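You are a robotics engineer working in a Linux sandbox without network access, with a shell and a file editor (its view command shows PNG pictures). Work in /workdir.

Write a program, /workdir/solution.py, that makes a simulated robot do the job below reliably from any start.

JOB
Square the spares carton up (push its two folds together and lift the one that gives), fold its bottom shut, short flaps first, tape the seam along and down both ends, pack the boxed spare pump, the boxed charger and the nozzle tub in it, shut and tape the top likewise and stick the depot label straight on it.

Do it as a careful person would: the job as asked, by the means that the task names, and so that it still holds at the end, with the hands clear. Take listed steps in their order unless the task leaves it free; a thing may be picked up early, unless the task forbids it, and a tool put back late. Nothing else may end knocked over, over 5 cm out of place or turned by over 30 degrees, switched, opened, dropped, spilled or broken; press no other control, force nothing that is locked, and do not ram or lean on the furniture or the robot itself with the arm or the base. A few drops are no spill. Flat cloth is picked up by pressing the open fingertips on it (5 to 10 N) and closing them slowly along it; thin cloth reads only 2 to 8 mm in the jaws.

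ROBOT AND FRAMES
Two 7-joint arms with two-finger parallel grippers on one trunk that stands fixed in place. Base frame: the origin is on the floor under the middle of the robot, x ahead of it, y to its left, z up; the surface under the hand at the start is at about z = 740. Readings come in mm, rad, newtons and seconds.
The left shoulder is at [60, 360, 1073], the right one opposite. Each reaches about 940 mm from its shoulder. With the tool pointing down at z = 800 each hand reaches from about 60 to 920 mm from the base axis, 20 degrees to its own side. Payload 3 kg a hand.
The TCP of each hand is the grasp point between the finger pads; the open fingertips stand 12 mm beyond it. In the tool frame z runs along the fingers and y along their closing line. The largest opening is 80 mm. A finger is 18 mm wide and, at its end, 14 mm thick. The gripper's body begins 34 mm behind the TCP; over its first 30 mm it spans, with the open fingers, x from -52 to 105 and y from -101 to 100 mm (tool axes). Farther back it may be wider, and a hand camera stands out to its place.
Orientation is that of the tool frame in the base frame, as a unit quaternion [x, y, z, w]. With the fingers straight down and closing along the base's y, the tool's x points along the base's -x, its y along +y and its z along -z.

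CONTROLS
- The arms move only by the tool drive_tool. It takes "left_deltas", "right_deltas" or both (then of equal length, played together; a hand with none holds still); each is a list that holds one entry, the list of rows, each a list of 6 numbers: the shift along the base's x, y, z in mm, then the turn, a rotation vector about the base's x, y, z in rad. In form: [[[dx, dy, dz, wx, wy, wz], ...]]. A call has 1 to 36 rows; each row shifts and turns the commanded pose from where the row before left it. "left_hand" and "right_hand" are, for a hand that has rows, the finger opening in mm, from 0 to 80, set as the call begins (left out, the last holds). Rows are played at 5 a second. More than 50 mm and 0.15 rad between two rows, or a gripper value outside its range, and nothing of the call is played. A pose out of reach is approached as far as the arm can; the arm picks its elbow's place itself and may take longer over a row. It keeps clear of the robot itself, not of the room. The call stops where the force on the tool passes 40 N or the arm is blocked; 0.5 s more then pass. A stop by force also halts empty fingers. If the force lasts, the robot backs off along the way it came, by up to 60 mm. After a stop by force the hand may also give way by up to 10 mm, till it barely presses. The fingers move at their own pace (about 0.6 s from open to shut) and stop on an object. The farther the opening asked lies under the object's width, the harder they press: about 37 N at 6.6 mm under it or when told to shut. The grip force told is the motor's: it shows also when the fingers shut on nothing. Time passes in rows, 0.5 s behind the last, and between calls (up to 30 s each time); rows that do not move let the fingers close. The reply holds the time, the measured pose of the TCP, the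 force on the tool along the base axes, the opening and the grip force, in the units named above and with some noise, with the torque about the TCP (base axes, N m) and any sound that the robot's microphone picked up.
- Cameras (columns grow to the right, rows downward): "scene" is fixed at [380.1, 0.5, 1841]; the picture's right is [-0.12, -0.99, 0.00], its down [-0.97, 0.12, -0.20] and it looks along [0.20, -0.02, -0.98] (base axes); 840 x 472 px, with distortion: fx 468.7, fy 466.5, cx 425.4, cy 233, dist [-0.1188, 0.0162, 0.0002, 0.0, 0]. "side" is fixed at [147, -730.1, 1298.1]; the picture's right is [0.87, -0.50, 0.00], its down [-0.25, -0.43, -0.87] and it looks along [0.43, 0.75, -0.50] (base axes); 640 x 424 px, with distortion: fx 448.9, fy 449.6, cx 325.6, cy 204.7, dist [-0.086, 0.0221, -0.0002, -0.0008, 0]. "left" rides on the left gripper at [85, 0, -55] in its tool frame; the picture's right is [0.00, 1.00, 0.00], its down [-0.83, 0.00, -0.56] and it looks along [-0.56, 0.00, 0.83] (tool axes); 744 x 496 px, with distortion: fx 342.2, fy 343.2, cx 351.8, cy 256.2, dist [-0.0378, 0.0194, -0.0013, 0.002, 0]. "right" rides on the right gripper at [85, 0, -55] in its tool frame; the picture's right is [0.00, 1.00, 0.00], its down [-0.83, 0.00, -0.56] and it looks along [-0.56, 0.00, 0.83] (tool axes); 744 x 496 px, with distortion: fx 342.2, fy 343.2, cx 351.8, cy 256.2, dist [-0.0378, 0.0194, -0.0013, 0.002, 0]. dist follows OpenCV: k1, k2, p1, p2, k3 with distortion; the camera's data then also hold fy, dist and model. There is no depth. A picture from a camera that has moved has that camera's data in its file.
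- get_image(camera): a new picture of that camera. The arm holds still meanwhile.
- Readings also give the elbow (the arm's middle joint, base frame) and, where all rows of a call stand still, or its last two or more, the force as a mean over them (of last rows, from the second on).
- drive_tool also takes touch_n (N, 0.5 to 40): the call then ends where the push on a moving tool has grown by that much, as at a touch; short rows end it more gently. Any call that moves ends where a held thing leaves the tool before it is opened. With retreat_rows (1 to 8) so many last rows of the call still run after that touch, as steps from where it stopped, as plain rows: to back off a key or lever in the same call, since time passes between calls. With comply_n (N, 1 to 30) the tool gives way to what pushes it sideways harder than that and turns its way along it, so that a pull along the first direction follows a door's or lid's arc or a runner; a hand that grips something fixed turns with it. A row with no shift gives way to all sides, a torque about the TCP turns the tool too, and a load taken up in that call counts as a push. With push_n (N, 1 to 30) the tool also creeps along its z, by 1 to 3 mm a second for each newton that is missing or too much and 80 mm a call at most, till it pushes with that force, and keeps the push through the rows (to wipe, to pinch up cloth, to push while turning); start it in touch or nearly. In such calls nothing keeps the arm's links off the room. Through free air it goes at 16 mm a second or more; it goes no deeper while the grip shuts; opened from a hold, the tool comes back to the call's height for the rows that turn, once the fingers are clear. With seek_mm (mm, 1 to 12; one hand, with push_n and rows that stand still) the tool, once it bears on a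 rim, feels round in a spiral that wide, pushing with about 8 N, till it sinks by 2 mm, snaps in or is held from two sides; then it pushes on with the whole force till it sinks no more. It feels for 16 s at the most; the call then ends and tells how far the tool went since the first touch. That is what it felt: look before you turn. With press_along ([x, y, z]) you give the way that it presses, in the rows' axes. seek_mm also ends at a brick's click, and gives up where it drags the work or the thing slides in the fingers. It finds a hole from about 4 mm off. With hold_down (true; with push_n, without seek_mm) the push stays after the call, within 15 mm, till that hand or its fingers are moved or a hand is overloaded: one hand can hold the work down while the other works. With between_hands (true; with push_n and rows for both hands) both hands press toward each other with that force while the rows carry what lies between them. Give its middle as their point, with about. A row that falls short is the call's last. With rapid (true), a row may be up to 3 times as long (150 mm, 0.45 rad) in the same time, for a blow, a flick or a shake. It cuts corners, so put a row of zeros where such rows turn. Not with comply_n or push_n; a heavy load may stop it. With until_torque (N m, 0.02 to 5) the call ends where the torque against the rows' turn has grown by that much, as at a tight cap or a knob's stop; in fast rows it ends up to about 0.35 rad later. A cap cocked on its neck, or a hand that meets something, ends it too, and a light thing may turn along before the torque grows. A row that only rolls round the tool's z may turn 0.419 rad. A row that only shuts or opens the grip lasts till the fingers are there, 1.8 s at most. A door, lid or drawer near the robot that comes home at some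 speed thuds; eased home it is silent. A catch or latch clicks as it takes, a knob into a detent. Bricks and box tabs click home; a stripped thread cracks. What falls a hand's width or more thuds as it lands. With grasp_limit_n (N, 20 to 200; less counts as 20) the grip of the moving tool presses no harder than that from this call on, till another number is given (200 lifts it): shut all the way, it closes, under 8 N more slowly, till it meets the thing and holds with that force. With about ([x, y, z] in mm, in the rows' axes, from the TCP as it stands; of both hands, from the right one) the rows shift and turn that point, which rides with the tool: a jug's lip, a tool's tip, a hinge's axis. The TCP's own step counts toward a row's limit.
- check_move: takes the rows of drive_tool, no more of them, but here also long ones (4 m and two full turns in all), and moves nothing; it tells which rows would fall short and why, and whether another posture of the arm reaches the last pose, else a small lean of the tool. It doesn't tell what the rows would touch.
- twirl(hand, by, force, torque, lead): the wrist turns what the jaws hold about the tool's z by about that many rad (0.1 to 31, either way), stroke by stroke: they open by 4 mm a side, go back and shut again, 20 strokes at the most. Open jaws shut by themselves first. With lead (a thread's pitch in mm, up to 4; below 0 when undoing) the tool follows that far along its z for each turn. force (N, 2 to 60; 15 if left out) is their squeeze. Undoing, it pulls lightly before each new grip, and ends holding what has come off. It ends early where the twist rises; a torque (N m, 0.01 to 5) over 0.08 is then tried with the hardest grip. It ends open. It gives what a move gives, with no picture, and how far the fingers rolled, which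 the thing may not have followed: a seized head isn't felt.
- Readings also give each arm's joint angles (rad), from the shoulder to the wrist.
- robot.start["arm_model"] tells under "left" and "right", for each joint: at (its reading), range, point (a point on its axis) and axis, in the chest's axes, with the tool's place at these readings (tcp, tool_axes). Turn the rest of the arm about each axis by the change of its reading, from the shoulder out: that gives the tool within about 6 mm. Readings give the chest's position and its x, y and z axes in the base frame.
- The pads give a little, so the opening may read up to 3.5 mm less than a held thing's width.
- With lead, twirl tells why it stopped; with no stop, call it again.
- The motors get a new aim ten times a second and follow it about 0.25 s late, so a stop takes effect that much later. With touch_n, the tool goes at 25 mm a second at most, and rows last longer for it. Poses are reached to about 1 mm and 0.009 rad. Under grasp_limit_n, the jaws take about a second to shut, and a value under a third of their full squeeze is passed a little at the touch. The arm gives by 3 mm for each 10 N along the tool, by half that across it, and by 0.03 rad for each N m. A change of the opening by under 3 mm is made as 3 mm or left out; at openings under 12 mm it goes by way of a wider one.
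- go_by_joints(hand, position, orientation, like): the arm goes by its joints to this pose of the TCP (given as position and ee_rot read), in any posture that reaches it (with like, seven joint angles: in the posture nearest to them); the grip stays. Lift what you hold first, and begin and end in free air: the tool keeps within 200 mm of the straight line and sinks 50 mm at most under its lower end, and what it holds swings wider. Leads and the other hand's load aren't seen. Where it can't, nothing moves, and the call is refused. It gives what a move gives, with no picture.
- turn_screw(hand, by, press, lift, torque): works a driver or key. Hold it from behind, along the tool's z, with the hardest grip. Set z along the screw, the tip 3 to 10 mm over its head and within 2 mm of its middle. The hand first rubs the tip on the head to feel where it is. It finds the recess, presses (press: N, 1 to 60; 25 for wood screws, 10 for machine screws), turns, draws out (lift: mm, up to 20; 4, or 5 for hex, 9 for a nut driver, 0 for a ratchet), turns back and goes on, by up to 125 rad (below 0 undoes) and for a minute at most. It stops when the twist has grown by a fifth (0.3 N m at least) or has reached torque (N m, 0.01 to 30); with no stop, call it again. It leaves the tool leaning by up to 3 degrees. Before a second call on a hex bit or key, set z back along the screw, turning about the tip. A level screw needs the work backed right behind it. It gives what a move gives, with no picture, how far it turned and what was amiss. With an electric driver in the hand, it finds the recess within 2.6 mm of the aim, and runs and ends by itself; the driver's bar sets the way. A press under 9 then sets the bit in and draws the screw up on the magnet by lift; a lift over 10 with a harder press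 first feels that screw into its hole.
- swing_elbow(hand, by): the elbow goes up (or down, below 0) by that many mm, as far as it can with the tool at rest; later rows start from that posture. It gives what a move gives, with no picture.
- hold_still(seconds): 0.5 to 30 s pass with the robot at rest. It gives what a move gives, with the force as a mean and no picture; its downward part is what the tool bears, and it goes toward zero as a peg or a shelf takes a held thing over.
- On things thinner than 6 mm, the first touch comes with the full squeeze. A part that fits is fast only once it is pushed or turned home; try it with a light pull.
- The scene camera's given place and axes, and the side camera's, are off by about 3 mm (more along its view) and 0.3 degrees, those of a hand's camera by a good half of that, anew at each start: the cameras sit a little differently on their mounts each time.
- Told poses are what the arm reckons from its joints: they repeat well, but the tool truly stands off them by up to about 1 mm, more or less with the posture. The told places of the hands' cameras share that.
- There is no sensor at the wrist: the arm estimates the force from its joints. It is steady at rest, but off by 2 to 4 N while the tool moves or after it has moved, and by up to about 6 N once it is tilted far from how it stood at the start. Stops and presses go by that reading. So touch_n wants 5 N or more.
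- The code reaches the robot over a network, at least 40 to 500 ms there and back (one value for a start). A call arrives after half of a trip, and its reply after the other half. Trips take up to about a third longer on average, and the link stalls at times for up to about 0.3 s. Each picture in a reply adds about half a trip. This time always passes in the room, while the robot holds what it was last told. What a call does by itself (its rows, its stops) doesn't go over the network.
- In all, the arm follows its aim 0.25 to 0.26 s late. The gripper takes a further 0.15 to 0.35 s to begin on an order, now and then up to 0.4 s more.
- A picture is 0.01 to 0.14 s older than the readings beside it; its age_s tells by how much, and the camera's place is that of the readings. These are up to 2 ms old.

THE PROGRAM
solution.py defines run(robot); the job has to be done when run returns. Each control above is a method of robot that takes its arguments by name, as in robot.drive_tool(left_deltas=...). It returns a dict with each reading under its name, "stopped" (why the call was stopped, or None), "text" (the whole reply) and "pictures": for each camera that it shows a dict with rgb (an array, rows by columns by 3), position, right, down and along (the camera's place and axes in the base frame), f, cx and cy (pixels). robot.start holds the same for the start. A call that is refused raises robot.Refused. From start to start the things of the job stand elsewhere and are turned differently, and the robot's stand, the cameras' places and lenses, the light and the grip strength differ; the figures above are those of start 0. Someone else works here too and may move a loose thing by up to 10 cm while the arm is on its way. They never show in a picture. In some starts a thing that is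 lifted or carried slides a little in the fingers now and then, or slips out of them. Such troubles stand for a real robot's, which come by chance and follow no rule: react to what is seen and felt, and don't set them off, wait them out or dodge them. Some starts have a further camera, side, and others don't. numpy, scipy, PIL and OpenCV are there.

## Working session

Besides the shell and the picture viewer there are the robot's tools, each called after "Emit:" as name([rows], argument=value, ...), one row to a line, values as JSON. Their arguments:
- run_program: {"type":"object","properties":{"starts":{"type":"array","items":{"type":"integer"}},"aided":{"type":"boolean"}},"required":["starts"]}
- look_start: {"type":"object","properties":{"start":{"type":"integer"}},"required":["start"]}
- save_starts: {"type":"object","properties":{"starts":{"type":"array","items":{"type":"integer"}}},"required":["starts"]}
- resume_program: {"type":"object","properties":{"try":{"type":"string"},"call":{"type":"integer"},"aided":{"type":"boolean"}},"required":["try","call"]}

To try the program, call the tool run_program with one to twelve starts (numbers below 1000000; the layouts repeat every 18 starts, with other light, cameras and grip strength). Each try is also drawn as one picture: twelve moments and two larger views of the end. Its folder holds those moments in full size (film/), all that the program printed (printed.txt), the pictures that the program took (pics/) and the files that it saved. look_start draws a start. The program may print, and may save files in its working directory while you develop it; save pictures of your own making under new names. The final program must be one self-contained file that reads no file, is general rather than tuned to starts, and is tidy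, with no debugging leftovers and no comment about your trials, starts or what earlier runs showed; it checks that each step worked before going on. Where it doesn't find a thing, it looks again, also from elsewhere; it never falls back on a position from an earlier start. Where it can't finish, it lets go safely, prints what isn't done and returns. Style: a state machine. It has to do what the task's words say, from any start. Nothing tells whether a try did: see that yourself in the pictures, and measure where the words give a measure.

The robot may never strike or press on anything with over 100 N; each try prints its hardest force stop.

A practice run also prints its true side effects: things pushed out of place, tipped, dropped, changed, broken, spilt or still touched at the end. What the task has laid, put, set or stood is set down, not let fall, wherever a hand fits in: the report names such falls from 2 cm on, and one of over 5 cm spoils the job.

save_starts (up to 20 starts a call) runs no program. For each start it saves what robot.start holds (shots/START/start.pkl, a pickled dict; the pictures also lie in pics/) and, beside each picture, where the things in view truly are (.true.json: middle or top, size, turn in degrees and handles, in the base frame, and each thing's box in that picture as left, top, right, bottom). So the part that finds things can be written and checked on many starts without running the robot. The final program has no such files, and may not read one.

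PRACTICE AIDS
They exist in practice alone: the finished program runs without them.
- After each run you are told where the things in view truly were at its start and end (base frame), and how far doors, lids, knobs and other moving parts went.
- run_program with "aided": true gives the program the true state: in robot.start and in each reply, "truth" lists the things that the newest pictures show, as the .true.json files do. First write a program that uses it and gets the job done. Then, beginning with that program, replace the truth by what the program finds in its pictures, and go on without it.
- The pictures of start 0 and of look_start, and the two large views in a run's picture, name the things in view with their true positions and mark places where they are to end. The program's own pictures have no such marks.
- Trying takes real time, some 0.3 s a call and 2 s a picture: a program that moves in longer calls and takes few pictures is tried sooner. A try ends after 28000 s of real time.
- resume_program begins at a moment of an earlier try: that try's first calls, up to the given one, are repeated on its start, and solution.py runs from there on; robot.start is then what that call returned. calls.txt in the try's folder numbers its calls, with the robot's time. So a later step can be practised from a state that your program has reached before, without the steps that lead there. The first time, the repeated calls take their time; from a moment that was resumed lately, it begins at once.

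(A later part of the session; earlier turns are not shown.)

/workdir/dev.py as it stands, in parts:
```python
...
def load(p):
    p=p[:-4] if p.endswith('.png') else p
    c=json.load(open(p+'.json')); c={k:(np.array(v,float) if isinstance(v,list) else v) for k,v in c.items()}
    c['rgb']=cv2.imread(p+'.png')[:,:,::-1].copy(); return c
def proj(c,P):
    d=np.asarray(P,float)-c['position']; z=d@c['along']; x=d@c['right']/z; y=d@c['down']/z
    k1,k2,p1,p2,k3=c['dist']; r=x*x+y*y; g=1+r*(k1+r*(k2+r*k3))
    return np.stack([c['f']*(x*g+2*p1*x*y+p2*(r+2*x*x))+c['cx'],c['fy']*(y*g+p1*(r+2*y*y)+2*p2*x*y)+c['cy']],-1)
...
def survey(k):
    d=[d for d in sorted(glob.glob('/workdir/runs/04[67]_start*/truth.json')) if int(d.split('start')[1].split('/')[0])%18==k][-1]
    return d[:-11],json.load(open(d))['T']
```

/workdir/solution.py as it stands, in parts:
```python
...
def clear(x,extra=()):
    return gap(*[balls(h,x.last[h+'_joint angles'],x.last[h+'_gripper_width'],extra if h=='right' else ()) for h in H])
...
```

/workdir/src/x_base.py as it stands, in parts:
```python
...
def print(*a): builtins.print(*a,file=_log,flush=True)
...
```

```bash
cd /workdir && for r in 013 014 018 021; do echo "## $r"; (cat runs/${r}_start16/log.txt 2>/dev/null || cat runs/${r}_start16/printed.txt) | sed -E 's/ +/ /g' | cut -c1-130 | head -34; done; python3 - <<'E'
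from dev import *
for k in range(18):
    T=survey(k)[1]; t=np.array(T['nozzle tub']['centre'][:2])
    print(k,t,int(np.linalg.norm(t-[60,360])),int(np.linalg.norm(t-[60,-360])),end=' | ')
E
```

```text
## 013
[3] push L [597.6 20.1 753.7] [-5.5 21.1 4.6] 40.8 R [ 640.7 -401.8 767.5] [ 2.3 -20.8 -1.5] 40.0
 bbf=0 btf=0 bw=174 fbf=0 lbf=0 ltf=0 lw=5 rbf=0 rw=5 ([611, -107, 742], -84.0, 0)
[5] 62 L [594.5 40.5 756.5] [-0.7 0.9 2.3] 40.0 R [ 631.6 -313.8 901.3] [ 0. -5.4 -1.3] 40.0
 bbf=0 btf=0 bw=121 fbf=0 ftf=0 lbf=0 ltf=0 lw=58 rbf=0 rw=58 ([609, -99, 743], -84.0, 1)
[6] 12 L [596.2 22.5 754.7] [-0.5 4. -0.2] 40.0 R [ 641.4 -397.1 786.8] [-1.1 -4.6 1.2] 40.0
 bbf=0 btf=0 bw=167 fbf=0 lbf=0 ltf=0 lw=12 rbf=0 rw=12 ([610, -105, 742], -84.0, 0)
 btf=0 bw=167 fbf=0 ftf=0 lbf=0 ltf=0 lw=12 rbf=0 rw=12 ([610, -107, 742], -84.0, 0)
[10] regrip L [596.2 23.7 753.7] [-0.6 4.4 -0.2] 40.0 R [ 636.8 -351. 791.7] [ 2.4 -7.6 0. ] 80.0
 bbf=0 btf=0 bw=167 fbf=0 lbf=0 ltf=0 lw=12 rbf=0 rw=12 ([610, -104, 742], -84.0, 0)
[11] 60 L [595.1 37.7 756.7] [-0.5 1.9 3.9] 40.0 R [ 628.1 -269.4 903.3] [-0.5 -3.4 0.5] 80.0
 bbf=0 btf=0 bw=122 fbf=0 ftf=0 lbf=0 ltf=0 lw=58 rbf=0 rw=58 ([609, -102, 745], -84.0, 2)
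[12] 70 L [593.2 49.6 755.9] [0.1 1.3 2.6] 40.0 R [ 626.1 -246.4 913.1] [-1.8 -4.3 -0.5] 80.0
 bbf=0 btf=0 bw=112 fbf=0 ftf=0 lbf=0 ltf=0 lw=67 rbf=0 rw=67 ([609, -102, 744], -84.0, 1)
[13] 80 L [592.5 59.8 756. ] [0.2 4.2 3.6] 40.0 R [ 622.9 -218.6 917.5] [-0.5 -3.9 -0.9] 80.0
 bbf=0 btf=0 bw=101 fbf=0 ftf=0 lbf=0 ltf=0 lw=78 rbf=0 rw=78 ([609, -102, 742], -84.0, 0)
[14] 90 L [591.4 70.4 756. ] [-2.7 6.2 4.1] 40.0 R [ 619.7 -189.5 920.3] [-1.6 -6.3 -1.6] 80.0
 bbf=0 btf=0 bw=90 fbf=0 ftf=0 lbf=0 ltf=0 lw=89 rbf=0 rw=89 ([609, -102, 742], -84.0, 0)
[15] press L [591.4 70.6 755.9] [-2.5 6.7 3.3] 40.0 R [ 619.8 -189.1 919.2] [-2.2 -5.6 -0.2] 80.0
 bbf=0 btf=0 bw=90 fbf=0 ftf=0 lbf=0 ltf=0 lw=90 rbf=0 rw=90 ([609, -102, 742], -84.0, 0)
[16] press L [591.4 70.7 755.8] [-2.7 6.9 3.9] 40.0 R [ 619.9 -188.8 917.9] [-2.3 -5.8 0.9] 80.0
 bbf=0 btf=0 bw=89 fbf=0 ftf=0 lbf=0 ltf=0 lw=90 rbf=0 rw=90 ([609, -102, 742], -84.0, 0)
[17] press L [591.4 70.7 755.8] [-2.3 6.3 3.3] 40.0 R [ 620. -189. 917.7] [-4. -4.7 4.6] 80.0
 bbf=0 btf=0 bw=90 fbf=0 ftf=0 lbf=0 ltf=0 lw=90 rbf=0 rw=90 ([609, -102, 742], -84.0, 0)
[18] press L [591.4 70.7 755.8] [-2.3 6.5 3.5] 40.0 R [ 620.1 -189. 917.4] [-2.9 -5. 7.6] 80.0
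 bbf=0 btf=0 bw=89 fbf=0 ftf=0 lbf=0 ltf=0 lw=90 rbf=0 rw=90 ([609, -102, 742], -84.0, 0)
[19] press L [591.4 70.7 755.8] [-2.2 6.7 3.3] 40.0 R [ 619.9 -188.7 917.1] [-4.7 -5.5 11.5] 80.0
 bbf=0 btf=0 bw=89 fbf=0 ftf=0 lbf=0 ltf=0 lw=90 rbf=0 rw=90 ([610, -103, 742], -84.0, 0)
[20] free L [575.5 220.7 989.2] [ 0.2 -0.9 -1.1] 40.0 R [ 620. -187.3 917. ] [-3.6 -2.4 11.1] 80.1
 bbf=0 btf=0 bw=89 fbf=0 ftf=0 ltf=0 lw=90 rbf=0 rtf=0 rw=90 ([610, -102, 742], -84.0, 0)
spares carton front bottom flap [516.0, -112.0, 742.0] [559.0, -108.0, 742.0]
spares carton back bottom flap [516.0, -110.0, 915.0] [559.0, -105.0, 915.0]
spares carton left wall [597.0, 20.0, 829.0] [597.0, 19.0, 914.0]
spares carton back wall [609.0, -100.0, 915.0] [622.0, -219.0, 913.0]
spares carton right bottom flap [533.0, -232.0, 829.0] [576.0, -227.0, 829.0]
## 014
 OFF 2 right 5.4 0.0 [0.12, 0.323, -0.019, 2.112, 0.405, 0.75, -0.305]
 bbf=0 btf=0 bw=120 fbf=0 ftf=0 lw=59 rbf=0 rtf=0 rw=59 ([609, -102, 742], -84.0, 0)
 bbf=0 btf=0 bw=145 fbf=0 ftf=0 rbf=0 rtf=0 rw=34 ([609, -102, 742], -84.0, 0)
rest 34.30000000000001
rest 34.30000000000001
[8] sq L [590.8 70.6 756.8] [0.6 5.1 0.2] 40.0 R [ 619.1 -186.3 917.3] [-1.4 -4.5 10.4] 80.0
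 bbf=0 btf=0 bw=87 ftf=0 lbf=0 ltf=0 lw=92 rbf=0 rtf=0 rw=92 ([610, -105, 742], -84.0, 0)
 bbf=0 btf=0 bw=87 fbf=0 ftf=0 lbf=0 lw=92 rbf=0 rtf=0 rw=92 ([610, -105, 742], -84.0, 0)
[-0.6, -0.8, 9.9]
[-0.7, -0.7, 10.2]
[-0.8, -0.6, 9.9]
 bbf=0 btf=0 bw=119 fbf=0 ftf=0 lw=60 rbf=0 rtf=0 rw=60 ([610, -104, 742], -84.0, 0)
 bbf=0 btf=0 bw=143 fbf=0 ftf=0 lw=36 rbf=0 rtf=0 rw=36 ([610, -104, 742], -84.0, 0)
rest 36.599999999999994
rest 36.599999999999994
[16] sq L [590.2 70. 756.3] [-0.2 4.4 0.7] 40.0 R [ 619. -186.8 917.4] [-2. -4.8 10.5] 80.0
 bbf=0 btf=0 bw=87 fbf=0 lbf=0 ltf=0 lw=92 rbf=0 rtf=0 rw=92 ([611, -106, 742], -84.0, 0)
 bbf=0 btf=0 bw=87 fbf=0 ftf=0 lbf=0 lw=93 rbf=0 rtf=0 rw=93 ([611, -106, 742], -84.0, 0)
[18] 100 L [ 569.3 270.3 1039.6] [-0.8 -0.4 -0.8] 40.0 R [ 616.2 -156.3 912.4] [-2.6 -0.9 4.6] 80.0
 bbf=0 btf=0 bw=76 fbf=0 ftf=0 lbf=0 lw=104 rbf=0 rtf=0 rw=104 ([611, -106, 742], -84.0, 0)
[19] 110 L [ 569.4 270.3 1039.5] [-0.9 -0.4 -0.9] 40.0 R [ 613.1 -129.3 902. ] [-1.6 -1.6 -1.1] 80.0
 bbf=0 btf=0 bw=65 fbf=0 ftf=0 lbf=0 lw=114 rbf=0 rtf=0 rw=114 ([611, -105, 742], -84.0, 0)
[20] 120 L [ 569.4 270.1 1039.6] [-0.8 -0.8 -0.9] 40.0 R [ 610. -102.7 889.8] [-1.4 0.9 -1.5] 80.0
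 bbf=0 btf=0 bw=56 fbf=0 ftf=0 lbf=0 lw=124 rbf=0 rtf=0 rw=124 ([610, -99, 742], -84.0, 0)
[21] 130 L [ 569.3 270.3 1039.6] [-1.1 -0.6 -0.7] 40.0 R [607.2 -79. 872.8] [-1.5 -2.9 1.3] 80.0
 bbf=0 btf=-2 bw=45 fbf=0 ftf=0 ltf=5 lw=134 rbf=0 rtf=0 rw=134 ([610, -97, 742], -84.0, 0)
 STOP 22 stopped in row 4 (right hand): the force on the tool passed its limit at 46 N (the readings are from after the stop); the
[22] 140 L [ 569.4 270.3 1039.6] [-0.6 -0.8 -1.2] 40.0 R [610.8 -68.4 872.2] [-3.2 -1.5 3.6] 80.0
 bbf=0 btf=-3 bw=45 fbf=1 ftf=0 ltf=7 lw=135 rbf=0 rtf=0 rw=135 ([611, -89, 742], -86.0, 1)
 bbf=0 btf=-1 bw=115 fbf=1 ftf=1 lw=64 rbf=0 rtf=0 rw=64 ([611, -90, 742], -87.0, 0)
 bbf=0 btf=-1 bw=116 fbf=1 ftf=1 lw=64 rbf=0 rtf=0 rw=64 ([611, -90, 742], -87.0, 0)
rest 64.0
rest 64.0
## 018
[3] pre L [605.8 86. 997.1] [ 1.2 1.7 -0.2] 50.1 R [ 628.3 -364.1 995.8] [-3.7 2.2 -1.7] 50.1
 q [-0.16, 0.28, 0.41, 2.22, 1.78, 1.06, -0.18] [-0.26, 0.41, -0.12, 2.0, 1.3, 1.61, -0.1]
[4] near L [608.2 36.2 857.4] [1. 1.6 0.8] 50.1 R [ 626.4 -327.2 855.6] [-3.6 1.6 -3.1] 50.1
 q [-0.06, 0.66, 0.4, 2.06, 1.87, 0.99, -0.45] [-0.21, 0.69, -0.09, 1.95, 1.38, 1.53, -0.31]
 bbf=0 btf=-1 bw=116 ftf=1 lbf=0 ltf=1 lw=64 rbf=0 rtf=0 rw=64 ([611, -90, 742], -87.0, 0)
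[6] sq L [607.7 50.8 870.5] [ 0.9 1.6 -0.1] 50.1 R [ 620.3 -228.3 869.1] [-5.8 1.8 -3.8] 50.1
 bbf=0 btf=-1 bw=90 fbf=1 ftf=1 lbf=0 ltf=1 lw=89 rbf=0 rtf=0 rw=89 ([610, -90, 742], -87.0, 0)
[7] squeeze L [608.5 47.8 870.5] [0. 6.4 0.7] 50.1 R [ 620.6 -226.3 869.4] [-5. -1. -4.2] 50.1
 bbf=0 btf=-1 bw=90 fbf=1 ftf=1 lbf=0 ltf=1 lw=90 rbf=0 rtf=0 rw=90 ([611, -90, 742], -87.0, 0)
[9] lift L [609. 48.3 939.5] [ 1.3 5. -0.7] 50.1 R [ 620.9 -226.1 938.4] [-3.2 -0.4 -4.3] 50.1
 bbf=0 btf=-1 bw=90 ftf=1 lbf=0 ltf=1 lw=89 rbf=0 rtf=0 rw=89 ([611, -89, 811], -87.0, 0)
 OFF 10 right 3.6 0.0 [-0.173, 0.527, -0.176, 1.962, 1.094, 1.785, 1.34]
[10] turned L [571.8 -62.3 942.6] [ 2.5 6. -0.2] 50.1 R [ 569.6 -336.7 941.7] [-2. -2.1 -1.8] 50.1
 q [0.02, 0.62, 0.47, 1.91, 1.47, 1.08, 1.49] [-0.17, 0.53, -0.18, 1.96, 1.09, 1.78, 1.34]
 bbf=0 btf=-1 bw=90 fbf=1 ftf=1 lbf=0 ltf=1 lw=89 rbf=0 rtf=0 rw=89 ([442, -197, 943], -91.0, 89)
 [442.0, -197.0, 943.0] -91.0 89 None
 back bottom flap [614.0, -201.0, 1041.0] [615.0, -201.0, 997.0] [-0.01, -1.0, -0.02] 0.0
 back top flap [619.0, -199.0, 853.0] [617.0, -199.0, 896.0] [0.01, 1.0, 0.02] -1.1
 back wall [616.0, -200.0, 947.0] [613.0, -320.0, 945.0] [-0.02, -0.02, 1.0] 90.5
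 front bottom flap [441.0, -199.0, 1037.0] [441.0, -198.0, 994.0] [0.01, 1.0, 0.02] 1.0
 front top flap [445.0, -196.0, 850.0] [443.0, -196.0, 893.0] [-0.01, -1.0, -0.02] 1.1
 left bottom flap [529.0, -78.0, 1037.0] [530.0, -78.0, 994.0] [1.0, -0.02, 0.02] 0.0
 left top flap [532.0, -76.0, 857.0] [532.0, -76.0, 900.0] [-1.0, 0.02, -0.02] 1.3
 left wall [531.0, -77.0, 947.0] [616.0, -80.0, 949.0] [-0.02, -0.02, 1.0] 89.5
 right bottom flap [526.0, -322.0, 1033.0] [527.0, -321.0, 990.0] [-1.0, 0.02, -0.02] -0.0
 right top flap [530.0, -319.0, 853.0] [529.0, -320.0, 897.0] [1.0, -0.02, 0.02] -0.0
 right wall [528.0, -320.0, 943.0] [443.0, -317.0, 942.0] [-0.02, -0.02, 1.0] 89.5
[12] down L [572.4 -60.1 874.4] [ 1.3 10.1 0.8] 50.1 R [ 571.4 -334.5 874.2] [-1.7 -5.2 -1.3] 50.1
 bbf=0 btf=-1 bw=90 fbf=1 ftf=1 lbf=0 ltf=1 lw=89 rbf=0 rtf=0 rw=89 ([444, -196, 878], -90.0, 90)
[14] open L [571.1 16.1 874.9] [ 2.1 -0.3 -1.3] 50.1 R [ 571. -411.1 874. ] [-3.5 3.2 -4. ] 50.1
 bbf=0 btf=-1 bw=91 lbf=0 ltf=1 lw=88 rbf=0 rtf=0 rw=88 ([443, -194, 876], -90.0, 90)
 [443.0, -194.0, 876.0] -90.0 90 None
 back bottom flap [617.0, -197.0, 970.0] [617.0, -197.0, 927.0] [0.01, -1.0, 0.0] 0.0
 back top flap [618.0, -197.0, 783.0] [617.0, -197.0, 826.0] [-0.01, 1.0, 0.0] -1.1
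## 021
[3] pre L [529.6 -37.2 966.8] [ 0.5 0.1 -1.1] 60.1 R [ 529.4 -354.6 966.2] [-3.8 2.8 -3.6] 60.1
 bbf=0 bw=91 fbf=1 ftf=1 lbf=0 ltf=1 lw=88 rbf=0 rtf=0 rw=88 ([443, -194, 876], -90.0, 90)
[4] (0, 15, 30) L [531.6 -74.8 964.7] [ 2.4 11.6 3.5] 60.1 R [ 530.2 -316.6 964.6] [-3.9 -6.6 1.4] 60.1
 bbf=0 btf=0 bw=90 fbf=1 lbf=21 ltf=1 lw=89 rbf=20 rtf=0 rw=89 ([444, -195, 876], -90.0, 90)
[5] (45, 60) L [531.2 -88.7 955.1] [2. 7.5 5.4] 60.1 R [ 530. -302. 954.9] [-4.6 1.7 4.6] 60.1
 bbf=0 bw=90 fbf=1 ftf=0 lbf=53 ltf=1 lw=89 rbf=52 rtf=0 rw=89 ([444, -195, 876], -90.0, 90)
[6] (75, 90, 100) L [530. -97.8 934.7] [1.8 0.7 7.4] 60.1 R [ 529.9 -294.6 933.8] [-2. 3. 5.7] 60.1
 bbf=0 bw=90 fbf=1 ftf=0 lbf=94 ltf=1 lw=89 rbf=94 rtf=0 rw=89 ([444, -195, 876], -90.0, 90)
[7] more L [529.9 -98.1 931.3] [2.1 0.4 7. ] 60.1 R [ 529.7 -294.6 930.1] [-1.1 4.2 4.9] 60.1
 bbf=0 bw=90 fbf=1 ftf=0 lbf=99 ltf=1 lw=89 rbf=100 rtf=0 rw=89 ([444, -195, 876], -90.0, 90)
[8] over L [ 530.1 -165.5 1066.3] [0.8 0.6 0.5] 80.0 R [ 529.5 -294.5 929.3] [-2.3 4.3 1.9] 60.1
 bbf=0 btf=0 bw=90 fbf=1 ftf=0 lbf=51 lw=89 rbf=102 rtf=0 rw=89 ([444, -195, 876], -90.0, 90)
[10] A1 L [ 529.9 -175.7 996.2] [ 0.5 -0.4 -0.6] 80.0 R [ 529.5 -294.7 929.2] [-2.1 4.4 2.2] 60.1
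 bbf=0 btf=0 bw=90 fbf=1 ftf=0 lbf=51 lw=89 rbf=102 rtf=0 rw=89 ([444, -195, 876], -90.0, 90)
[11] A2 L [ 544.4 -196.2 938.9] [-0.6 -2. 2.5] 80.0 R [ 529.5 -294.7 929.3] [-1.8 4.7 2.9] 60.1
 bbf=-1 btf=1 bw=89 fbf=1 ftf=-1 lbf=90 lw=90 rbf=102 rtf=0 rw=90 ([448, -196, 876], -90.0, 90)
[12] B L [ 545.2 -196.1 939.5] [ 0.1 -2.8 3.2] 79.8 R [ 442.4 -306.1 1033.9] [-4.1 1.5 -2. ] 0.0
 bbf=-1 btf=1 bw=89 fbf=1 ftf=0 lbf=90 ltf=1 lw=90 rbf=90 rw=90 ([448, -196, 876], -90.0, 90)
[14] (0,) L [ 545.2 -196.1 939.6] [ 0.7 -2.7 3. ] 79.8 R [ 443.1 -307.1 1023.3] [-3.1 4.2 7.3] 0.0
 bbf=-1 btf=2 bw=89 fbf=1 ftf=0 lbf=90 ltf=1 lw=90 rbf=89 rw=90 ([448, -196, 876], -90.0, 90)
[15] (8, 16, 24) L [ 545.7 -196. 939.9] [ 1.5 -2.7 3.7] 80.0 R [ 476.8 -307.4 1015.7] [-7.5 2.3 4. ] 0.0
 bbf=-1 btf=2 bw=89 fbf=24 ftf=-1 lbf=89 ltf=1 lw=90 rbf=89 rw=90 ([449, -196, 876], -90.0, 90)
[16] (35, 45) L [ 545.4 -195.9 939.7] [ 0.7 -2.2 3.6] 80.0 R [ 503.4 -307.1 997.8] [-6. 2.4 5.6] 0.0
 bbf=-1 btf=2 bw=89 fbf=46 ftf=-1 lbf=90 ltf=1 lw=90 rbf=89 rw=90 ([449, -196, 876], -90.0, 90)
[17] (55, 65) L [ 545.2 -195.9 939.6] [ 0.5 -2.1 3.2] 80.0 R [ 520.1 -307.2 974. ] [-3.3 2.1 2.9] 0.0
 bbf=-1 btf=2 bw=89 fbf=65 ftf=0 lbf=90 lw=90 rbf=90 rtf=0 rw=90 ([449, -196, 876], -90.0, 90)
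[18] (78, 90) L [ 545.3 -195.9 939.8] [-0.1 -0.5 1.5] 80.0 R [ 528.3 -307.2 939.6] [-2.8 0.6 5. ] 0.0
 bbf=-2 btf=1 bw=89 fbf=90 ftf=0 lbf=90 lw=90 rbf=90 rtf=0 rw=90 ([447, -196, 876], -90.0, 90)
[20] A up L [ 616.4 -165.9 1037.8] [ 0.1 -1.3 -0.1] 80.0 R [ 528.2 -306.4 939.6] [-2.5 0.8 6.5] 0.0
 bbf=-1 btf=1 bw=89 fbf=90 ftf=0 lbf=90 lw=90 rbf=90 rtf=0 rw=90 ([447, -196, 876], -90.0, 90)
[21] (0,) L [ 616.3 -165.9 1025.4] [ 0. -0.8 8.1] 80.0 R [ 528. -306.4 939.6] [-2.5 0.5 5.7] 0.0
 bbf=-1 btf=1 bw=89 fbf=90 ftf=0 lbf=90 lw=90 rbf=90 rtf=0 rw=90 ([447, -196, 876], -90.0, 90)
[22] (8, 16, 24) L [ 583.7 -166. 1021.8] [ 3.1 -0.6 11.3] 80.0 R [ 528. -306.3 939.5] [-2.8 1.2 5.3] 0.0
 bbf=16 btf=-2 bw=89 fbf=90 ftf=3 lbf=90 lw=90 rbf=90 rtf=0 rw=90 ([441, -195, 876], -90.0, 90)
0 [ 757. -254.] 928 705 | 1 [ 777. -110.] 857 759 | 2 [787. -53.] 836 789 | 3 [833. -87.] 892 819 | 4 [723. -50.] 779 731 | 5 [ 813. -372.] 1050 753 | 6 [ 774. -387.] 1033 714 | 7 [ 822. -265.] 985 767 | 8 [784. -77.] 845 777 | 9 [ 836. -208.] 961 790 | 10 [ 837. -241.] 982 786 | 11 [ 822. -215.] 954 775 | 12 [ 847. -250.] 995 794 | 13 [808. -62.] 858 805 | 14 [ 796. -187.] 917 756 | 15 [864.  17.] 874 888 | 16 [ 803. -146.] 898 773 | 17 [878. -17.] 900 887 | 
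```

```bash
cd /workdir
cat > src/p1_geom.py <<'E'
"""Square up, tape, pack, close and label the spares carton with two arms.

Lengths are in mm and angles in degrees; heights count from the table top.
A pose is a pair (position, rotation matrix) of a tool in the base frame.
"""
from dataclasses import dataclass, replace
from enum import Enum, auto
from itertools import product

import cv2
import numpy as np
from scipy.optimize import minimize
from scipy.spatial.transform import Rotation

# ---------------------------------------------------------------- geometry

TABLE = 740.0
AHEAD, LEFTWARD, UP = np.eye(3)
HANDS = ("left", "right")
SIDE = {"left": -1, "right": 1}


def vec(*values):
    return np.array(values, float)


def norm(v):
    return float(np.linalg.norm(v))


def unit(v):
    return np.asarray(v, float) / norm(v)


def cos(angle):
    return np.cos(np.radians(angle))


def sin(angle):
    return np.sin(np.radians(angle))


def wrap(angle, period=360):
    return (angle + period / 2) % period - period / 2


def turn(axis, angle):
    return Rotation.from_rotvec(unit(axis) * np.radians(angle)).as_matrix()


def frame(z, x):
    """Tool axes with the fingers along z and the camera's side toward x."""
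    z = unit(z)
    x = unit(x - z * (x @ z))
    return np.column_stack([x, np.cross(z, x), z])


def downward(yaw=0, pitch=0):
    """Fingers down, the camera behind the heading; a pitch over 0 lifts the camera."""
    return turn(UP, yaw) @ turn(LEFTWARD, pitch) @ frame(-UP, -AHEAD)


def pose_with(point, axes, tool_point):
    """The pose with these axes that brings a point of the tool to a point of the room."""
    return point - axes @ vec(*tool_point), axes


def shifted(pose, shift):
    return pose[0] + shift, pose[1]


def cuboid(xs, ys, zs):
    return np.array(list(product(xs, ys, zs)), float)


def drum(x, y, radius, zs):
    return np.array([(x + radius * cos(a), y + radius * sin(a), z)
                     for a in range(0, 360, 15) for z in zs])


@dataclass(frozen=True)
class Spot:
    """A place on the table with a heading u; v points to the left of u."""
    x: float
    y: float
    yaw: float = 0.0

    @property
    def u(self):
        return vec(cos(self.yaw), sin(self.yaw), 0)

    @property
    def v(self):
        return vec(-sin(self.yaw), cos(self.yaw), 0)

    @property
    def axes(self):
        return np.column_stack([self.u, self.v, UP])

    def at(self, a=0.0, b=0.0, height=0.0):
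        return vec(self.x, self.y, TABLE + height) + self.u * a + self.v * b

    def moved(self, a=0.0, b=0.0, yaw=0.0):
        return Spot(*self.at(a, b)[:2], self.yaw + yaw)

    def toward(self, other, share):
        return Spot(self.x + (other.x - self.x) * share, self.y + (other.y - self.y) * share,
                    self.yaw + (other.yaw - self.yaw) * share)

    def distance(self, other):
        return norm(self.at() - other.at())

    def to_room(self, points):
        return self.at() + points @ self.axes.T

    def to_own(self, points):
        return (points - self.at()) @ self.axes


# ---------------------------------------------------------------- the things

HALF_LENGTH, HALF_WIDTH, WALL, FLAP = 123.5, 88.5, 101.0, 85.0
BOXES = {"pump": (110, 52, 46), "charger": (92, 48, 38), "tub": (49, 49, 38),
         "label": (114, 76, 75)}

GUN_LEVEL = 29.0
GUN_HANDLE = cuboid((-153, -25), (-26, -5), (-14, 15))
GUN_HUB = drum(35, 10, 37, (25,))
GUN_ROLL = drum(35, 10, 55, (-24, 24))
GUN_ROLLER = vec(141, -50.5, 0)
GUN_GRIP = vec(-44, -15.5, -3), downward(pitch=-17)


def lying_panels(spot, shear):
    """The four sides of the carton lying on the wall whose middle is the spot."""
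    a, rise = 172 * cos(shear), 7 + 168 * sin(shear)
    half = 119.5 + 4 * sin(shear)
    folds = [(-half, 1), (half, 1), (half + a, rise), (a - half, rise)]
    return [spot.to_room(np.array([(a, b, z) for a, z in (folds[i - 1], folds[i])
                                   for b in (-135, 135)])) for i in range(4)]


def standing_panels(spot, rim, short=0.0, near=0.0, far=0.0, skew=0.0):
    """Body and upper flaps of the standing carton; a flap's angle is 0 open and 90 shut."""
    a, b = HALF_LENGTH, HALF_WIDTH
    parts = [cuboid((-a, a), (-b, b), (0, rim))]
    for s, long in ((-1, near), (1, far)):
        parts.append(np.array([(x, s * (b - r * sin(long)), rim + r * cos(long))
                               for x in (4 - a, a - 4) for r in (0, FLAP)]))
        parts.append(np.array([(s * (a - r * sin(short)), y, rim - 4 + r * cos(short))
                               for y in (6 - b, b - 6) for r in (0, FLAP)]))
    shear = np.array([[1, 0, 0], [sin(skew), 1, 0], [0, 0, 1]])
    return [spot.to_room(part @ shear) for part in parts]


def gun_parts(spot):
    """The red parts of the tape gun as it lies on the table."""
    return [spot.to_room(part + UP * GUN_LEVEL) for part in (GUN_HANDLE, GUN_HUB)]


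# ---------------------------------------------------------------- the robot's shape

SHOULDER = {"left": vec(60, 360, 1073), "right": vec(60, -360, 1073)}
UPPER_ARM, FOREARM, REACH = 327.0, 393.0, 708.0
HAND_BALLS = np.array(
    [(0, y, -51, 17) for y in range(-84, 85, 21)] + [(0, y, -76, 24) for y in range(-77, 78, 22)]
    + [(0, 0, z, 47) for z in (-130, -160, -195, -240)]
    + [(0, 70, -115, 25), (-38, 0, -58, 17), (-38, 0, -68, 17), (90, 0, -63, 21), (60, 0, -85, 12)],
    float)


def arm_joints(hand, pose):
    """Wrist and elbow of an arm at this pose, reckoned with the elbow up."""
    shoulder, z = SHOULDER[hand], pose[1][:, 2]
    wrist = flange = pose[0] - 207 * z
    for _ in range(3):
        span = min(norm(wrist - shoulder), UPPER_ARM + FOREARM - 1)
        along = unit(wrist - shoulder)
        foot = (UPPER_ARM ** 2 - FOREARM ** 2 + span ** 2) / (2 * span)
        lift = np.sqrt(max(UPPER_ARM ** 2 - foot ** 2, 0))
        elbow = shoulder + along * foot + frame(along, UP)[:, 0] * lift
        wrist = flange + 88 * frame(z, (elbow + shoulder) / 2 - flange)[:, 0]
    return wrist, elbow


def spare_reach(hand, pose):
    return REACH - norm(arm_joints(hand, pose)[0] - SHOULDER[hand])


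def arm_balls(hand, pose, opening):
    """Balls (x, y, z, radius) that fill the fingers, the hand and the forearm."""
    fingers = [(0, s * (opening / 2 + out), z, 9)
               for s in (-1, 1) for out, z in ((7, 3), (10, -12), (25, -28))]
    balls = np.vstack([HAND_BALLS, fingers])
    balls[:, :3] = pose[0] + balls[:, :3] @ pose[1].T
    wrist, elbow = arm_joints(hand, pose)
    back = unit(elbow - wrist)
    aside = unit(np.cross(wrist - pose[0], pose[1][:, 2]))
    forearm = [(*(wrist + aside * a + back * b), r) for a, b, r in (
        (0, 0, 50), (80, 0, 52), (90, 80, 30), (52, 180, 42), (0, 220, 60), (0, 300, 60))]
    return np.vstack([balls, forearm])


E
cat > src/p2_see.py <<'E'
# ---------------------------------------------------------------- seeing

class View:
    """One undistorted picture with its camera and its colour classes."""

    def __init__(self, picture):
        self.lens = np.array([[picture["f"], 0, picture["cx"]],
                              [0, picture.get("fy", picture["f"]), picture["cy"]], [0, 0, 1]])
        self.axes = np.array([picture[key] for key in ("right", "down", "along")], float)
        self.place = vec(*picture["position"])
        raw = np.ascontiguousarray(picture["rgb"], np.float32)
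        dist = vec(*picture.get("dist", [0] * 5))
        self.rgb = cv2.GaussianBlur(cv2.undistort(raw, self.lens, dist), (0, 0), 0.7)
        inside = cv2.undistort(np.ones(raw.shape[:2], np.float32), self.lens, dist) > 0.99
        self.clear = cv2.erode(inside.astype(np.uint8), np.ones((5, 5), np.uint8))
        self.log = np.log(self.rgb + 4)
        red, green, blue = np.moveaxis(self.log, 2, 0)
        redness, yellowness = red - green, green - blue
        self.red = (redness > 0.45) & (yellowness < 0.3)
        self.yellow = (yellowness > 0.8) & (redness > -0.05) & (redness < 0.3)
        self.green = (redness < -0.2) & (yellowness > 0.03)
        self.brown = (redness > 0.02) & (yellowness > 0.13) & (red - blue > 0.22) & ~self.red
        self.tape = self.brown & (red - blue > 0.8) & (redness > 0.22)
        self.card = self.brown & ~self.yellow & ~self.tape
        self.grey = (abs(redness) < 0.2) & (abs(yellowness) < 0.14)

    def cover(self, solids):
        """The pixels that these convex solids, each given by its corners, cover."""
        mask = np.zeros(self.clear.shape, np.uint8)
        for corners in solids:
            rays = (corners - self.place) @ self.axes.T
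            if rays[:, 2].max() > 5:
                rays[:, 2] = np.maximum(rays[:, 2], 5)
                pixels = (rays / rays[:, 2:]) @ self.lens[:2].T
                hull = cv2.convexHull((pixels * 16).astype(np.int32))
                cv2.fillConvexPoly(mask, hull, 1, shift=4)
        return mask

    def hide(self, solids):
        self.clear &= 1 - self.cover(solids)

    def share(self, mask, solids):
        """The share of the solids' visible pixels that lie in the mask."""
        return cv2.mean(mask.astype(np.uint8), self.cover(solids) & self.clear)[0]

    def flatten(self, image, corner, row_step, column_step, shape):
        """Resample an image on a plane of the room."""
        plane = np.column_stack([column_step, row_step, corner - self.place])
        return cv2.warpPerspective(np.asarray(image, np.float32), self.lens @ self.axes @ plane,
                                   shape[::-1], flags=cv2.INTER_LINEAR | cv2.WARP_INVERSE_MAP)

    def plan(self, image, spot, height, cells, grain):
        """An image as seen from above: rows run along the spot's u, columns along its v."""
        corner = spot.at(-cells * grain, -cells * grain, height)
        return self.flatten(image, corner, spot.u * grain, spot.v * grain, (2 * cells + 1,) * 2)

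    def votes(self, mask):
        """1 in the mask, -1 outside it and 0 where the view is blocked."""
        return (mask * np.float32(2) - 1) * self.clear


def fit_outline(views, masks, model, guess, steps):
    """The numbers, sought from the guess, for which the model's outline best fills the masks."""
    votes = [view.votes(mask) for view, mask in zip(views, masks)]

    def misfit(numbers):
        solids = model(*numbers)
        covers = [view.cover(solids) for view in views]
        return -sum(cv2.mean(v, c)[0] * cv2.countNonZero(c) for v, c in zip(votes, covers))

    best = vec(*guess)
    for scale in (1, -0.4):
        simplex = np.vstack([best, best + np.diag(steps) * scale])
        best = minimize(misfit, best, method="Nelder-Mead", options=dict(
            initial_simplex=simplex, xatol=0.15, fatol=10, maxfev=80 * len(guess))).x
    return [float(number) for number in best]


def filled(views, masks, solids):
    """The share of the solids' visible pixels, over all views, that lie in the masks."""
    covers = [(view.cover(solids) & view.clear) > 0 for view in views]
    return sum(m[c].sum() for m, c in zip(masks, covers)) / (sum(c.sum() for c in covers) + 50)


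def patch_mean(image, grain, length, width, a=0.0, b=0.0):
    """For each cell of a plan, the mean over a rectangle that lies (a, b) away from it."""
    size = [2 * int(side / grain / 2) + 1 for side in (width, length)]
    shift = np.float32([[1, 0, -b / grain], [0, 1, -a / grain]])
    return cv2.warpAffine(cv2.blur(image, size), shift, image.shape[1::-1])


def best_spot(rate, middle, yaws, cells, grain):
    """The spot, and its score, where the plans made by rate(spot) peak."""
    found = []
    for yaw in yaws:
        spot = replace(middle, yaw=float(yaw))
        _, score, _, (column, row) = cv2.minMaxLoc(rate(spot))
        found.append((spot.moved((row - cells) * grain, (column - cells) * grain), score))
    return max(found, key=lambda entry: entry[1])


def find_blob(views, masks, height, patches, middle, span, yaws, grain):
    """Where some rectangles (length, width, a, b, weight) collect the most votes."""
    cells = int(span / grain)
    votes = [view.votes(mask) for view, mask in zip(views, masks)]

    def rate(spot):
        plan = np.clip(sum(view.plan(v, spot, height, cells, grain)
                           for view, v in zip(views, votes)), -1, 1)
        return sum(weight * patch_mean(plan, grain, *patch) for *patch, weight in patches)

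    return best_spot(rate, middle, yaws, cells, grain)


def find_table_edge(views):
    """The x of the table's near edge."""
    rows = sum(view.flatten(view.green, vec(200, -700, TABLE), 2 * AHEAD, 4 * LEFTWARD, (250, 260))
               for view in views).clip(0, 1).mean(axis=1)
    return 200.0 + 2 * int(np.argmax(rows > 0.25)) if rows.max() > 0.25 else None


def fit_lying(views, spot, shear):
    """Spot and shear angle of the lying carton, or None if it is not about there."""
    masks = [view.card for view in views]
    x, y, yaw, shear = fit_outline(
        views, masks, lambda x, y, yaw, shear: lying_panels(Spot(x, y, yaw), abs(shear)),
        (spot.x, spot.y, spot.yaw, shear), (8, 8, 2, 6))
    spot, shear = Spot(x, y, yaw), abs(shear)
    return (spot, shear) if filled(views, masks, lying_panels(spot, shear)) > 0.88 else None


def find_lying(views, middle):
    spot, score = find_blob(views, [view.card for view in views], 10, [(410, 270, 0, 0, 1)],
                            middle, 600, range(-150, -29, 5), 5)
    return fit_lying(views, spot.moved(-85), 2) if score > 0.4 else None


def find_gun(views, middle, span):
    masks = [view.red for view in views]
    patches = [(120, 18, -89, -15.5, 0.5), (52, 52, 35, 10, 0.5)]
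    spot, score = find_blob(views, masks, 46, patches, middle, span + 160, range(-90, 91, 5), 3)
    if score < 0.4:
        return None
    spot = Spot(*fit_outline(views, masks, lambda *numbers: gun_parts(Spot(*numbers)),
                             (spot.x, spot.y, spot.yaw), (4, 4, 2)))
    return spot if filled(views, masks, gun_parts(spot)) > 0.7 else None


def find_tub(views, middle, span):
    masks = [view.yellow for view in views]
    width, _, height = BOXES["tub"]
    patches = [(38, 38, 0, 0, 1), (100, 100, 0, 0, -0.5)]
    spot, score = find_blob(views, masks, height, patches, middle, span + 60, [0], 2)
    if score < 0.3:
        return None

    def lid(x, y):
        return [drum(x, y, width / 2, (height - 8, height))]

    x, y = fit_outline(views, masks, lid, (spot.x, spot.y), (3, 3))
    return Spot(x, y) if filled(views, masks, lid(x, y)) > 0.55 else None


def find_printed(view, name, middle, span):
    """The printed top of the pump's or the charger's box, or the label: (spot, score)."""
    length, width, height = BOXES[name]
    light = view.log[:, :, 0]

    def outline(spot, cells, grain):
        plan = cv2.GaussianBlur(view.plan(view.log, spot, height, cells, grain), (0, 0), 1 / grain)
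        seen = view.plan(view.clear, spot, height, cells, grain)
        seen = (patch_mean(seen, grain, 8, 8) > 0.99)[:, :, None]
        along, across = (slope * seen / grain for slope in np.gradient(plan, axis=(0, 1)))
        sides = [patch_mean(along, grain, 0, width - 6, s * length / 2, 0) for s in (-1, 1)]
        sides += [patch_mean(across, grain, length - 6, 0, 0, s * width / 2) for s in (-1, 1)]
        steps = [np.linalg.norm(side, axis=2) for side in sides]
        return np.prod([step / (step + 0.04) for step in steps], axis=0) ** 0.25

    def printed(spot, cells, grain):
        plan = view.plan(light, spot, height, cells, grain)
        operation = cv2.MORPH_TOPHAT if name == "pump" else cv2.MORPH_BLACKHAT
        ink = np.minimum(cv2.morphologyEx(plan, operation, np.ones((5, 5), np.uint8)), 0.5)
        halves = [patch_mean(ink, grain, length * 0.35, width * 0.7, s * length * 0.18)
                  for s in (-1, 1)]
        ground = view.green if name == "pump" else view.grey & (light > 4.7)
        ground = view.plan(ground & view.clear, spot, height, cells, grain)
        margin = sum(patch_mean(ground, grain, 4, width - 6, s * (length / 2 - 4), 0)
                     + patch_mean(ground, grain, length - 6, 4, 0, s * (width / 2 - 4))
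                     for s in (-1, 1)) / 4
        return np.minimum(np.minimum(*halves) / 0.08, 1) * margin * outline(spot, cells, grain)

    cells = int(span + length) // 2
    spot, score = best_spot(lambda s: printed(s, cells, 2), middle, range(-90, 90, 4), cells, 2)
    window = np.zeros((281, 281), np.float32)
    window[132:149, 132:149] = 1
    spot, _ = best_spot(lambda s: outline(s, 140, 0.5) * window, spot,
                        spot.yaw + np.arange(-4, 4.1, 0.5), 140, 0.5)
    return spot, score


E
cat > tmp/t1.py <<'E'
import sys,time,glob; sys.path.insert(0,'/workdir')
from dev import load,survey
exec(open('src/p1_geom.py').read()+open('src/p2_see.py').read())
def fingers(pose,w):
    out=[]
    for s in(-1,1):
        knee=cuboid((-11,11),(s*(w/2-1),s*(w/2+20)),(-14,))
        out+= [np.vstack([knee,cuboid((-11,11),(s*(w/2-1),s*(w/2+16)),(13,))]), np.vstack([knee,cuboid((-16,16),(s*(w/2+8),s*(w/2+50)),(-40,))])]
    return [pose[0]+p@pose[1].T for p in out]
def view(f):
    c=load(f); v=View(c)
    R=np.column_stack([c['right'],c['down'],c['along']])@np.array([[0,1,0],[-.83,0,-.56],[-.56,0,.83]])
    v.hide(fingers((c['position']-R@vec(85,0,-55),R),80)); return v
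def err(s,t,per=360,dy=0):
    if s is None: return 'NONE'
    return '%5.1f %5.1f %5.1f'%(s.x-t['centre'][0],s.y-t['centre'][1],wrap(s.yaw-t['yaw']-dy,per))
if __name__=='__main__':
  for k in range(18):
    d,T=survey(k); F=[f for f in sorted(glob.glob(d+'/pics/*.png')) if '/000_' not in f and 'scene' not in f]
    vs=[view(f) for f in F]; t=time.time(); S=vs[:2]; mid=Spot(650,-150)
    ly=find_lying(S,mid)
    print(k,'edge',find_table_edge(S),'| C',ly and err(ly[0],T['spares carton'])+' %.1f'%ly[1],'| G',err(find_gun(S,Spot(650,-500),250),T['red tape gun']),'/',err(find_gun([vs[3]],Spot(*T['red tape gun']['centre'][:2]),100),T['red tape gun']),'| T',err(find_tub(S,mid,500),T['nozzle tub'])[:11],'/',err(find_tub([vs[5]],Spot(*T['nozzle tub']['centre'][:2]),100),T['nozzle tub'])[:11],'%.1fs'%(time.time()-t))
  v=vs[2]; im=v.rgb[:,:,::-1].copy(); im[v.clear==0]*=vec(1,.5,1); cv2.imwrite('tmp/a.png',im)
E
python3 tmp/t1.py
```

```text
0 edge 366.0 | C  -0.9  -3.5  -0.5 2.0 | G   1.4  -6.7   0.6 /   1.5  -5.5   0.7 | T NONE / NONE 0.4s
1 edge 368.0 | C  -0.9   1.1   0.1 0.3 | G   1.6   2.9   1.0 /   1.5   1.0   0.7 | T NONE / NONE 0.4s
2 edge 418.0 | C  -1.6   2.9  -0.0 1.3 | G  -0.5   0.6   1.0 /   0.7  -0.2   0.3 | T NONE / NONE 0.4s
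3 edge 416.0 | C  -1.8   1.3   0.8 1.8 | G   2.8  -0.6   0.5 /   2.6  -0.3   1.1 | T NONE / NONE 0.3s
4 edge 370.0 | C  -0.5   1.2   0.6 1.2 | G   0.7  -1.0  -0.1 /   1.4  -2.0   0.2 | T NONE / NONE 0.4s
5 edge 418.0 | C  -0.9  -2.0   0.1 1.5 | G  -0.8   0.3   0.4 /   1.1   0.4  -0.3 | T NONE / NONE 0.5s
6 edge 364.0 | C  -0.5   1.3   0.4 2.1 | G  -2.4  -3.5   0.3 /  -0.8  -2.3   0.6 | T NONE / NONE 0.3s
7 edge 418.0 | C   0.2   2.7   0.1 0.1 | G   0.5   1.4   0.4 /   0.9   0.3   0.4 | T NONE / NONE 0.5s
8 edge 418.0 | C  -0.7  -1.8   0.3 0.5 | G  -0.3   3.5  -0.1 /   1.7  -0.6  -0.3 | T NONE / NONE 0.4s
9 edge 368.0 | C  -0.3  -1.5   0.0 2.3 | G   2.1  -3.2   1.1 /   2.1  -3.0   0.4 | T NONE / NONE 0.4s
10 edge 420.0 | C  -0.2   2.1   0.2 2.7 | G   1.6   2.8   0.4 /   2.5   1.9   0.7 | T NONE / NONE 0.3s
11 edge 416.0 | C  -2.2   2.7  -0.2 3.1 | G  -0.2  -2.5   0.3 /   0.1  -0.9   0.4 | T NONE / NONE 0.4s
12 edge 416.0 | C  -0.0   2.0  -0.1 3.0 | G   2.0  -1.8  -0.0 /   1.3  -0.5   0.5 | T NONE / NONE 0.4s
13 edge 420.0 | C   0.7   1.0  -0.2 0.7 | G   1.4  -0.4   0.1 /   1.0  -0.1   0.3 | T NONE / NONE 0.4s
14 edge 366.0 | C  -1.8   0.0  -0.1 1.0 | G  -1.3  -2.2   0.5 /  -1.3  -2.7   0.3 | T NONE / NONE 0.4s
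15 edge 468.0 | C  -0.8  -0.9   0.5 1.3 | G  -0.2  -1.7   2.4 /   0.9  -2.6   1.0 | T NONE / NONE 0.4s
16 edge 418.0 | C  -0.3   0.1  -0.5 2.1 | G   0.9  -4.5   0.1 /   2.4  -3.7   0.3 | T NONE / NONE 0.4s
17 edge 416.0 | C  -2.1   2.9   0.1 0.5 | G   1.5   2.6   0.5 /   1.3   1.3   0.6 | T NONE / NONE 0.4s[ WARN:0@12.870] global loadsave.cpp:1063 imwrite_ Unsupported depth image for selected encoder is fallbacked to CV_8U.
```

View /workdir/tmp/a.png

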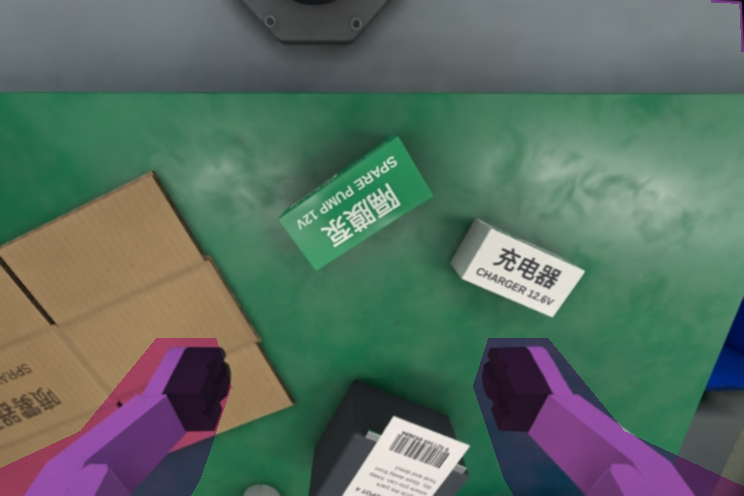

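```bash
cd /workdir && cat > tmp/t2.py <<'E'
exec(open('tmp/t1.py').read().split("if __name__")[0])
ims=[]
for k in (0,1,6,8,16,17):
    d,T=survey(k); F=[f for f in sorted(glob.glob(d+'/pics/*.png')) if '/000_' not in f and 'scene' not in f]
    c=load(F[1]); v=View(c)
    R=np.column_stack([c['right'],c['down'],c['along']])@np.array([[0,1,0],[-cos(34),0,-sin(34)],[-sin(34),0,cos(34)]]); p=c['position']-R@vec(85,0,-55)
    im=v.flatten(v.rgb[:,:,::-1],p+R@vec(9,-75,25),-R[:,2]/10,R[:,1]/10,(600,1500))
    im=np.ascontiguousarray(np.clip(im*1.5,0,255).astype(np.uint8))
    for y in range(-70,71,10): cv2.line(im,((y+75)*10,0),((y+75)*10,600),(0,255,255)); cv2.putText(im,str(y),((y+75)*10,20),0,0.6,(0,255,255))
    for z in range(-30,21,10): cv2.line(im,(0,(25-z)*10),(1500,(25-z)*10),(0,255,255)); cv2.putText(im,str(z),(0,(25-z)*10),0,0.6,(0,255,255))
    ims.append(np.hstack([im[:520,:430],im[:520,-430:]]))
cv2.imwrite('tmp/a.png',np.vstack([np.hstack(ims[i:i+2]) for i in (0,2,4)]))
print(c['along'],c['down'])
E
python3 tmp/t2.py
```

```text
[ 1.597e-01  3.000e-04 -9.871e-01] [0.9871 0.0017 0.1597]
```

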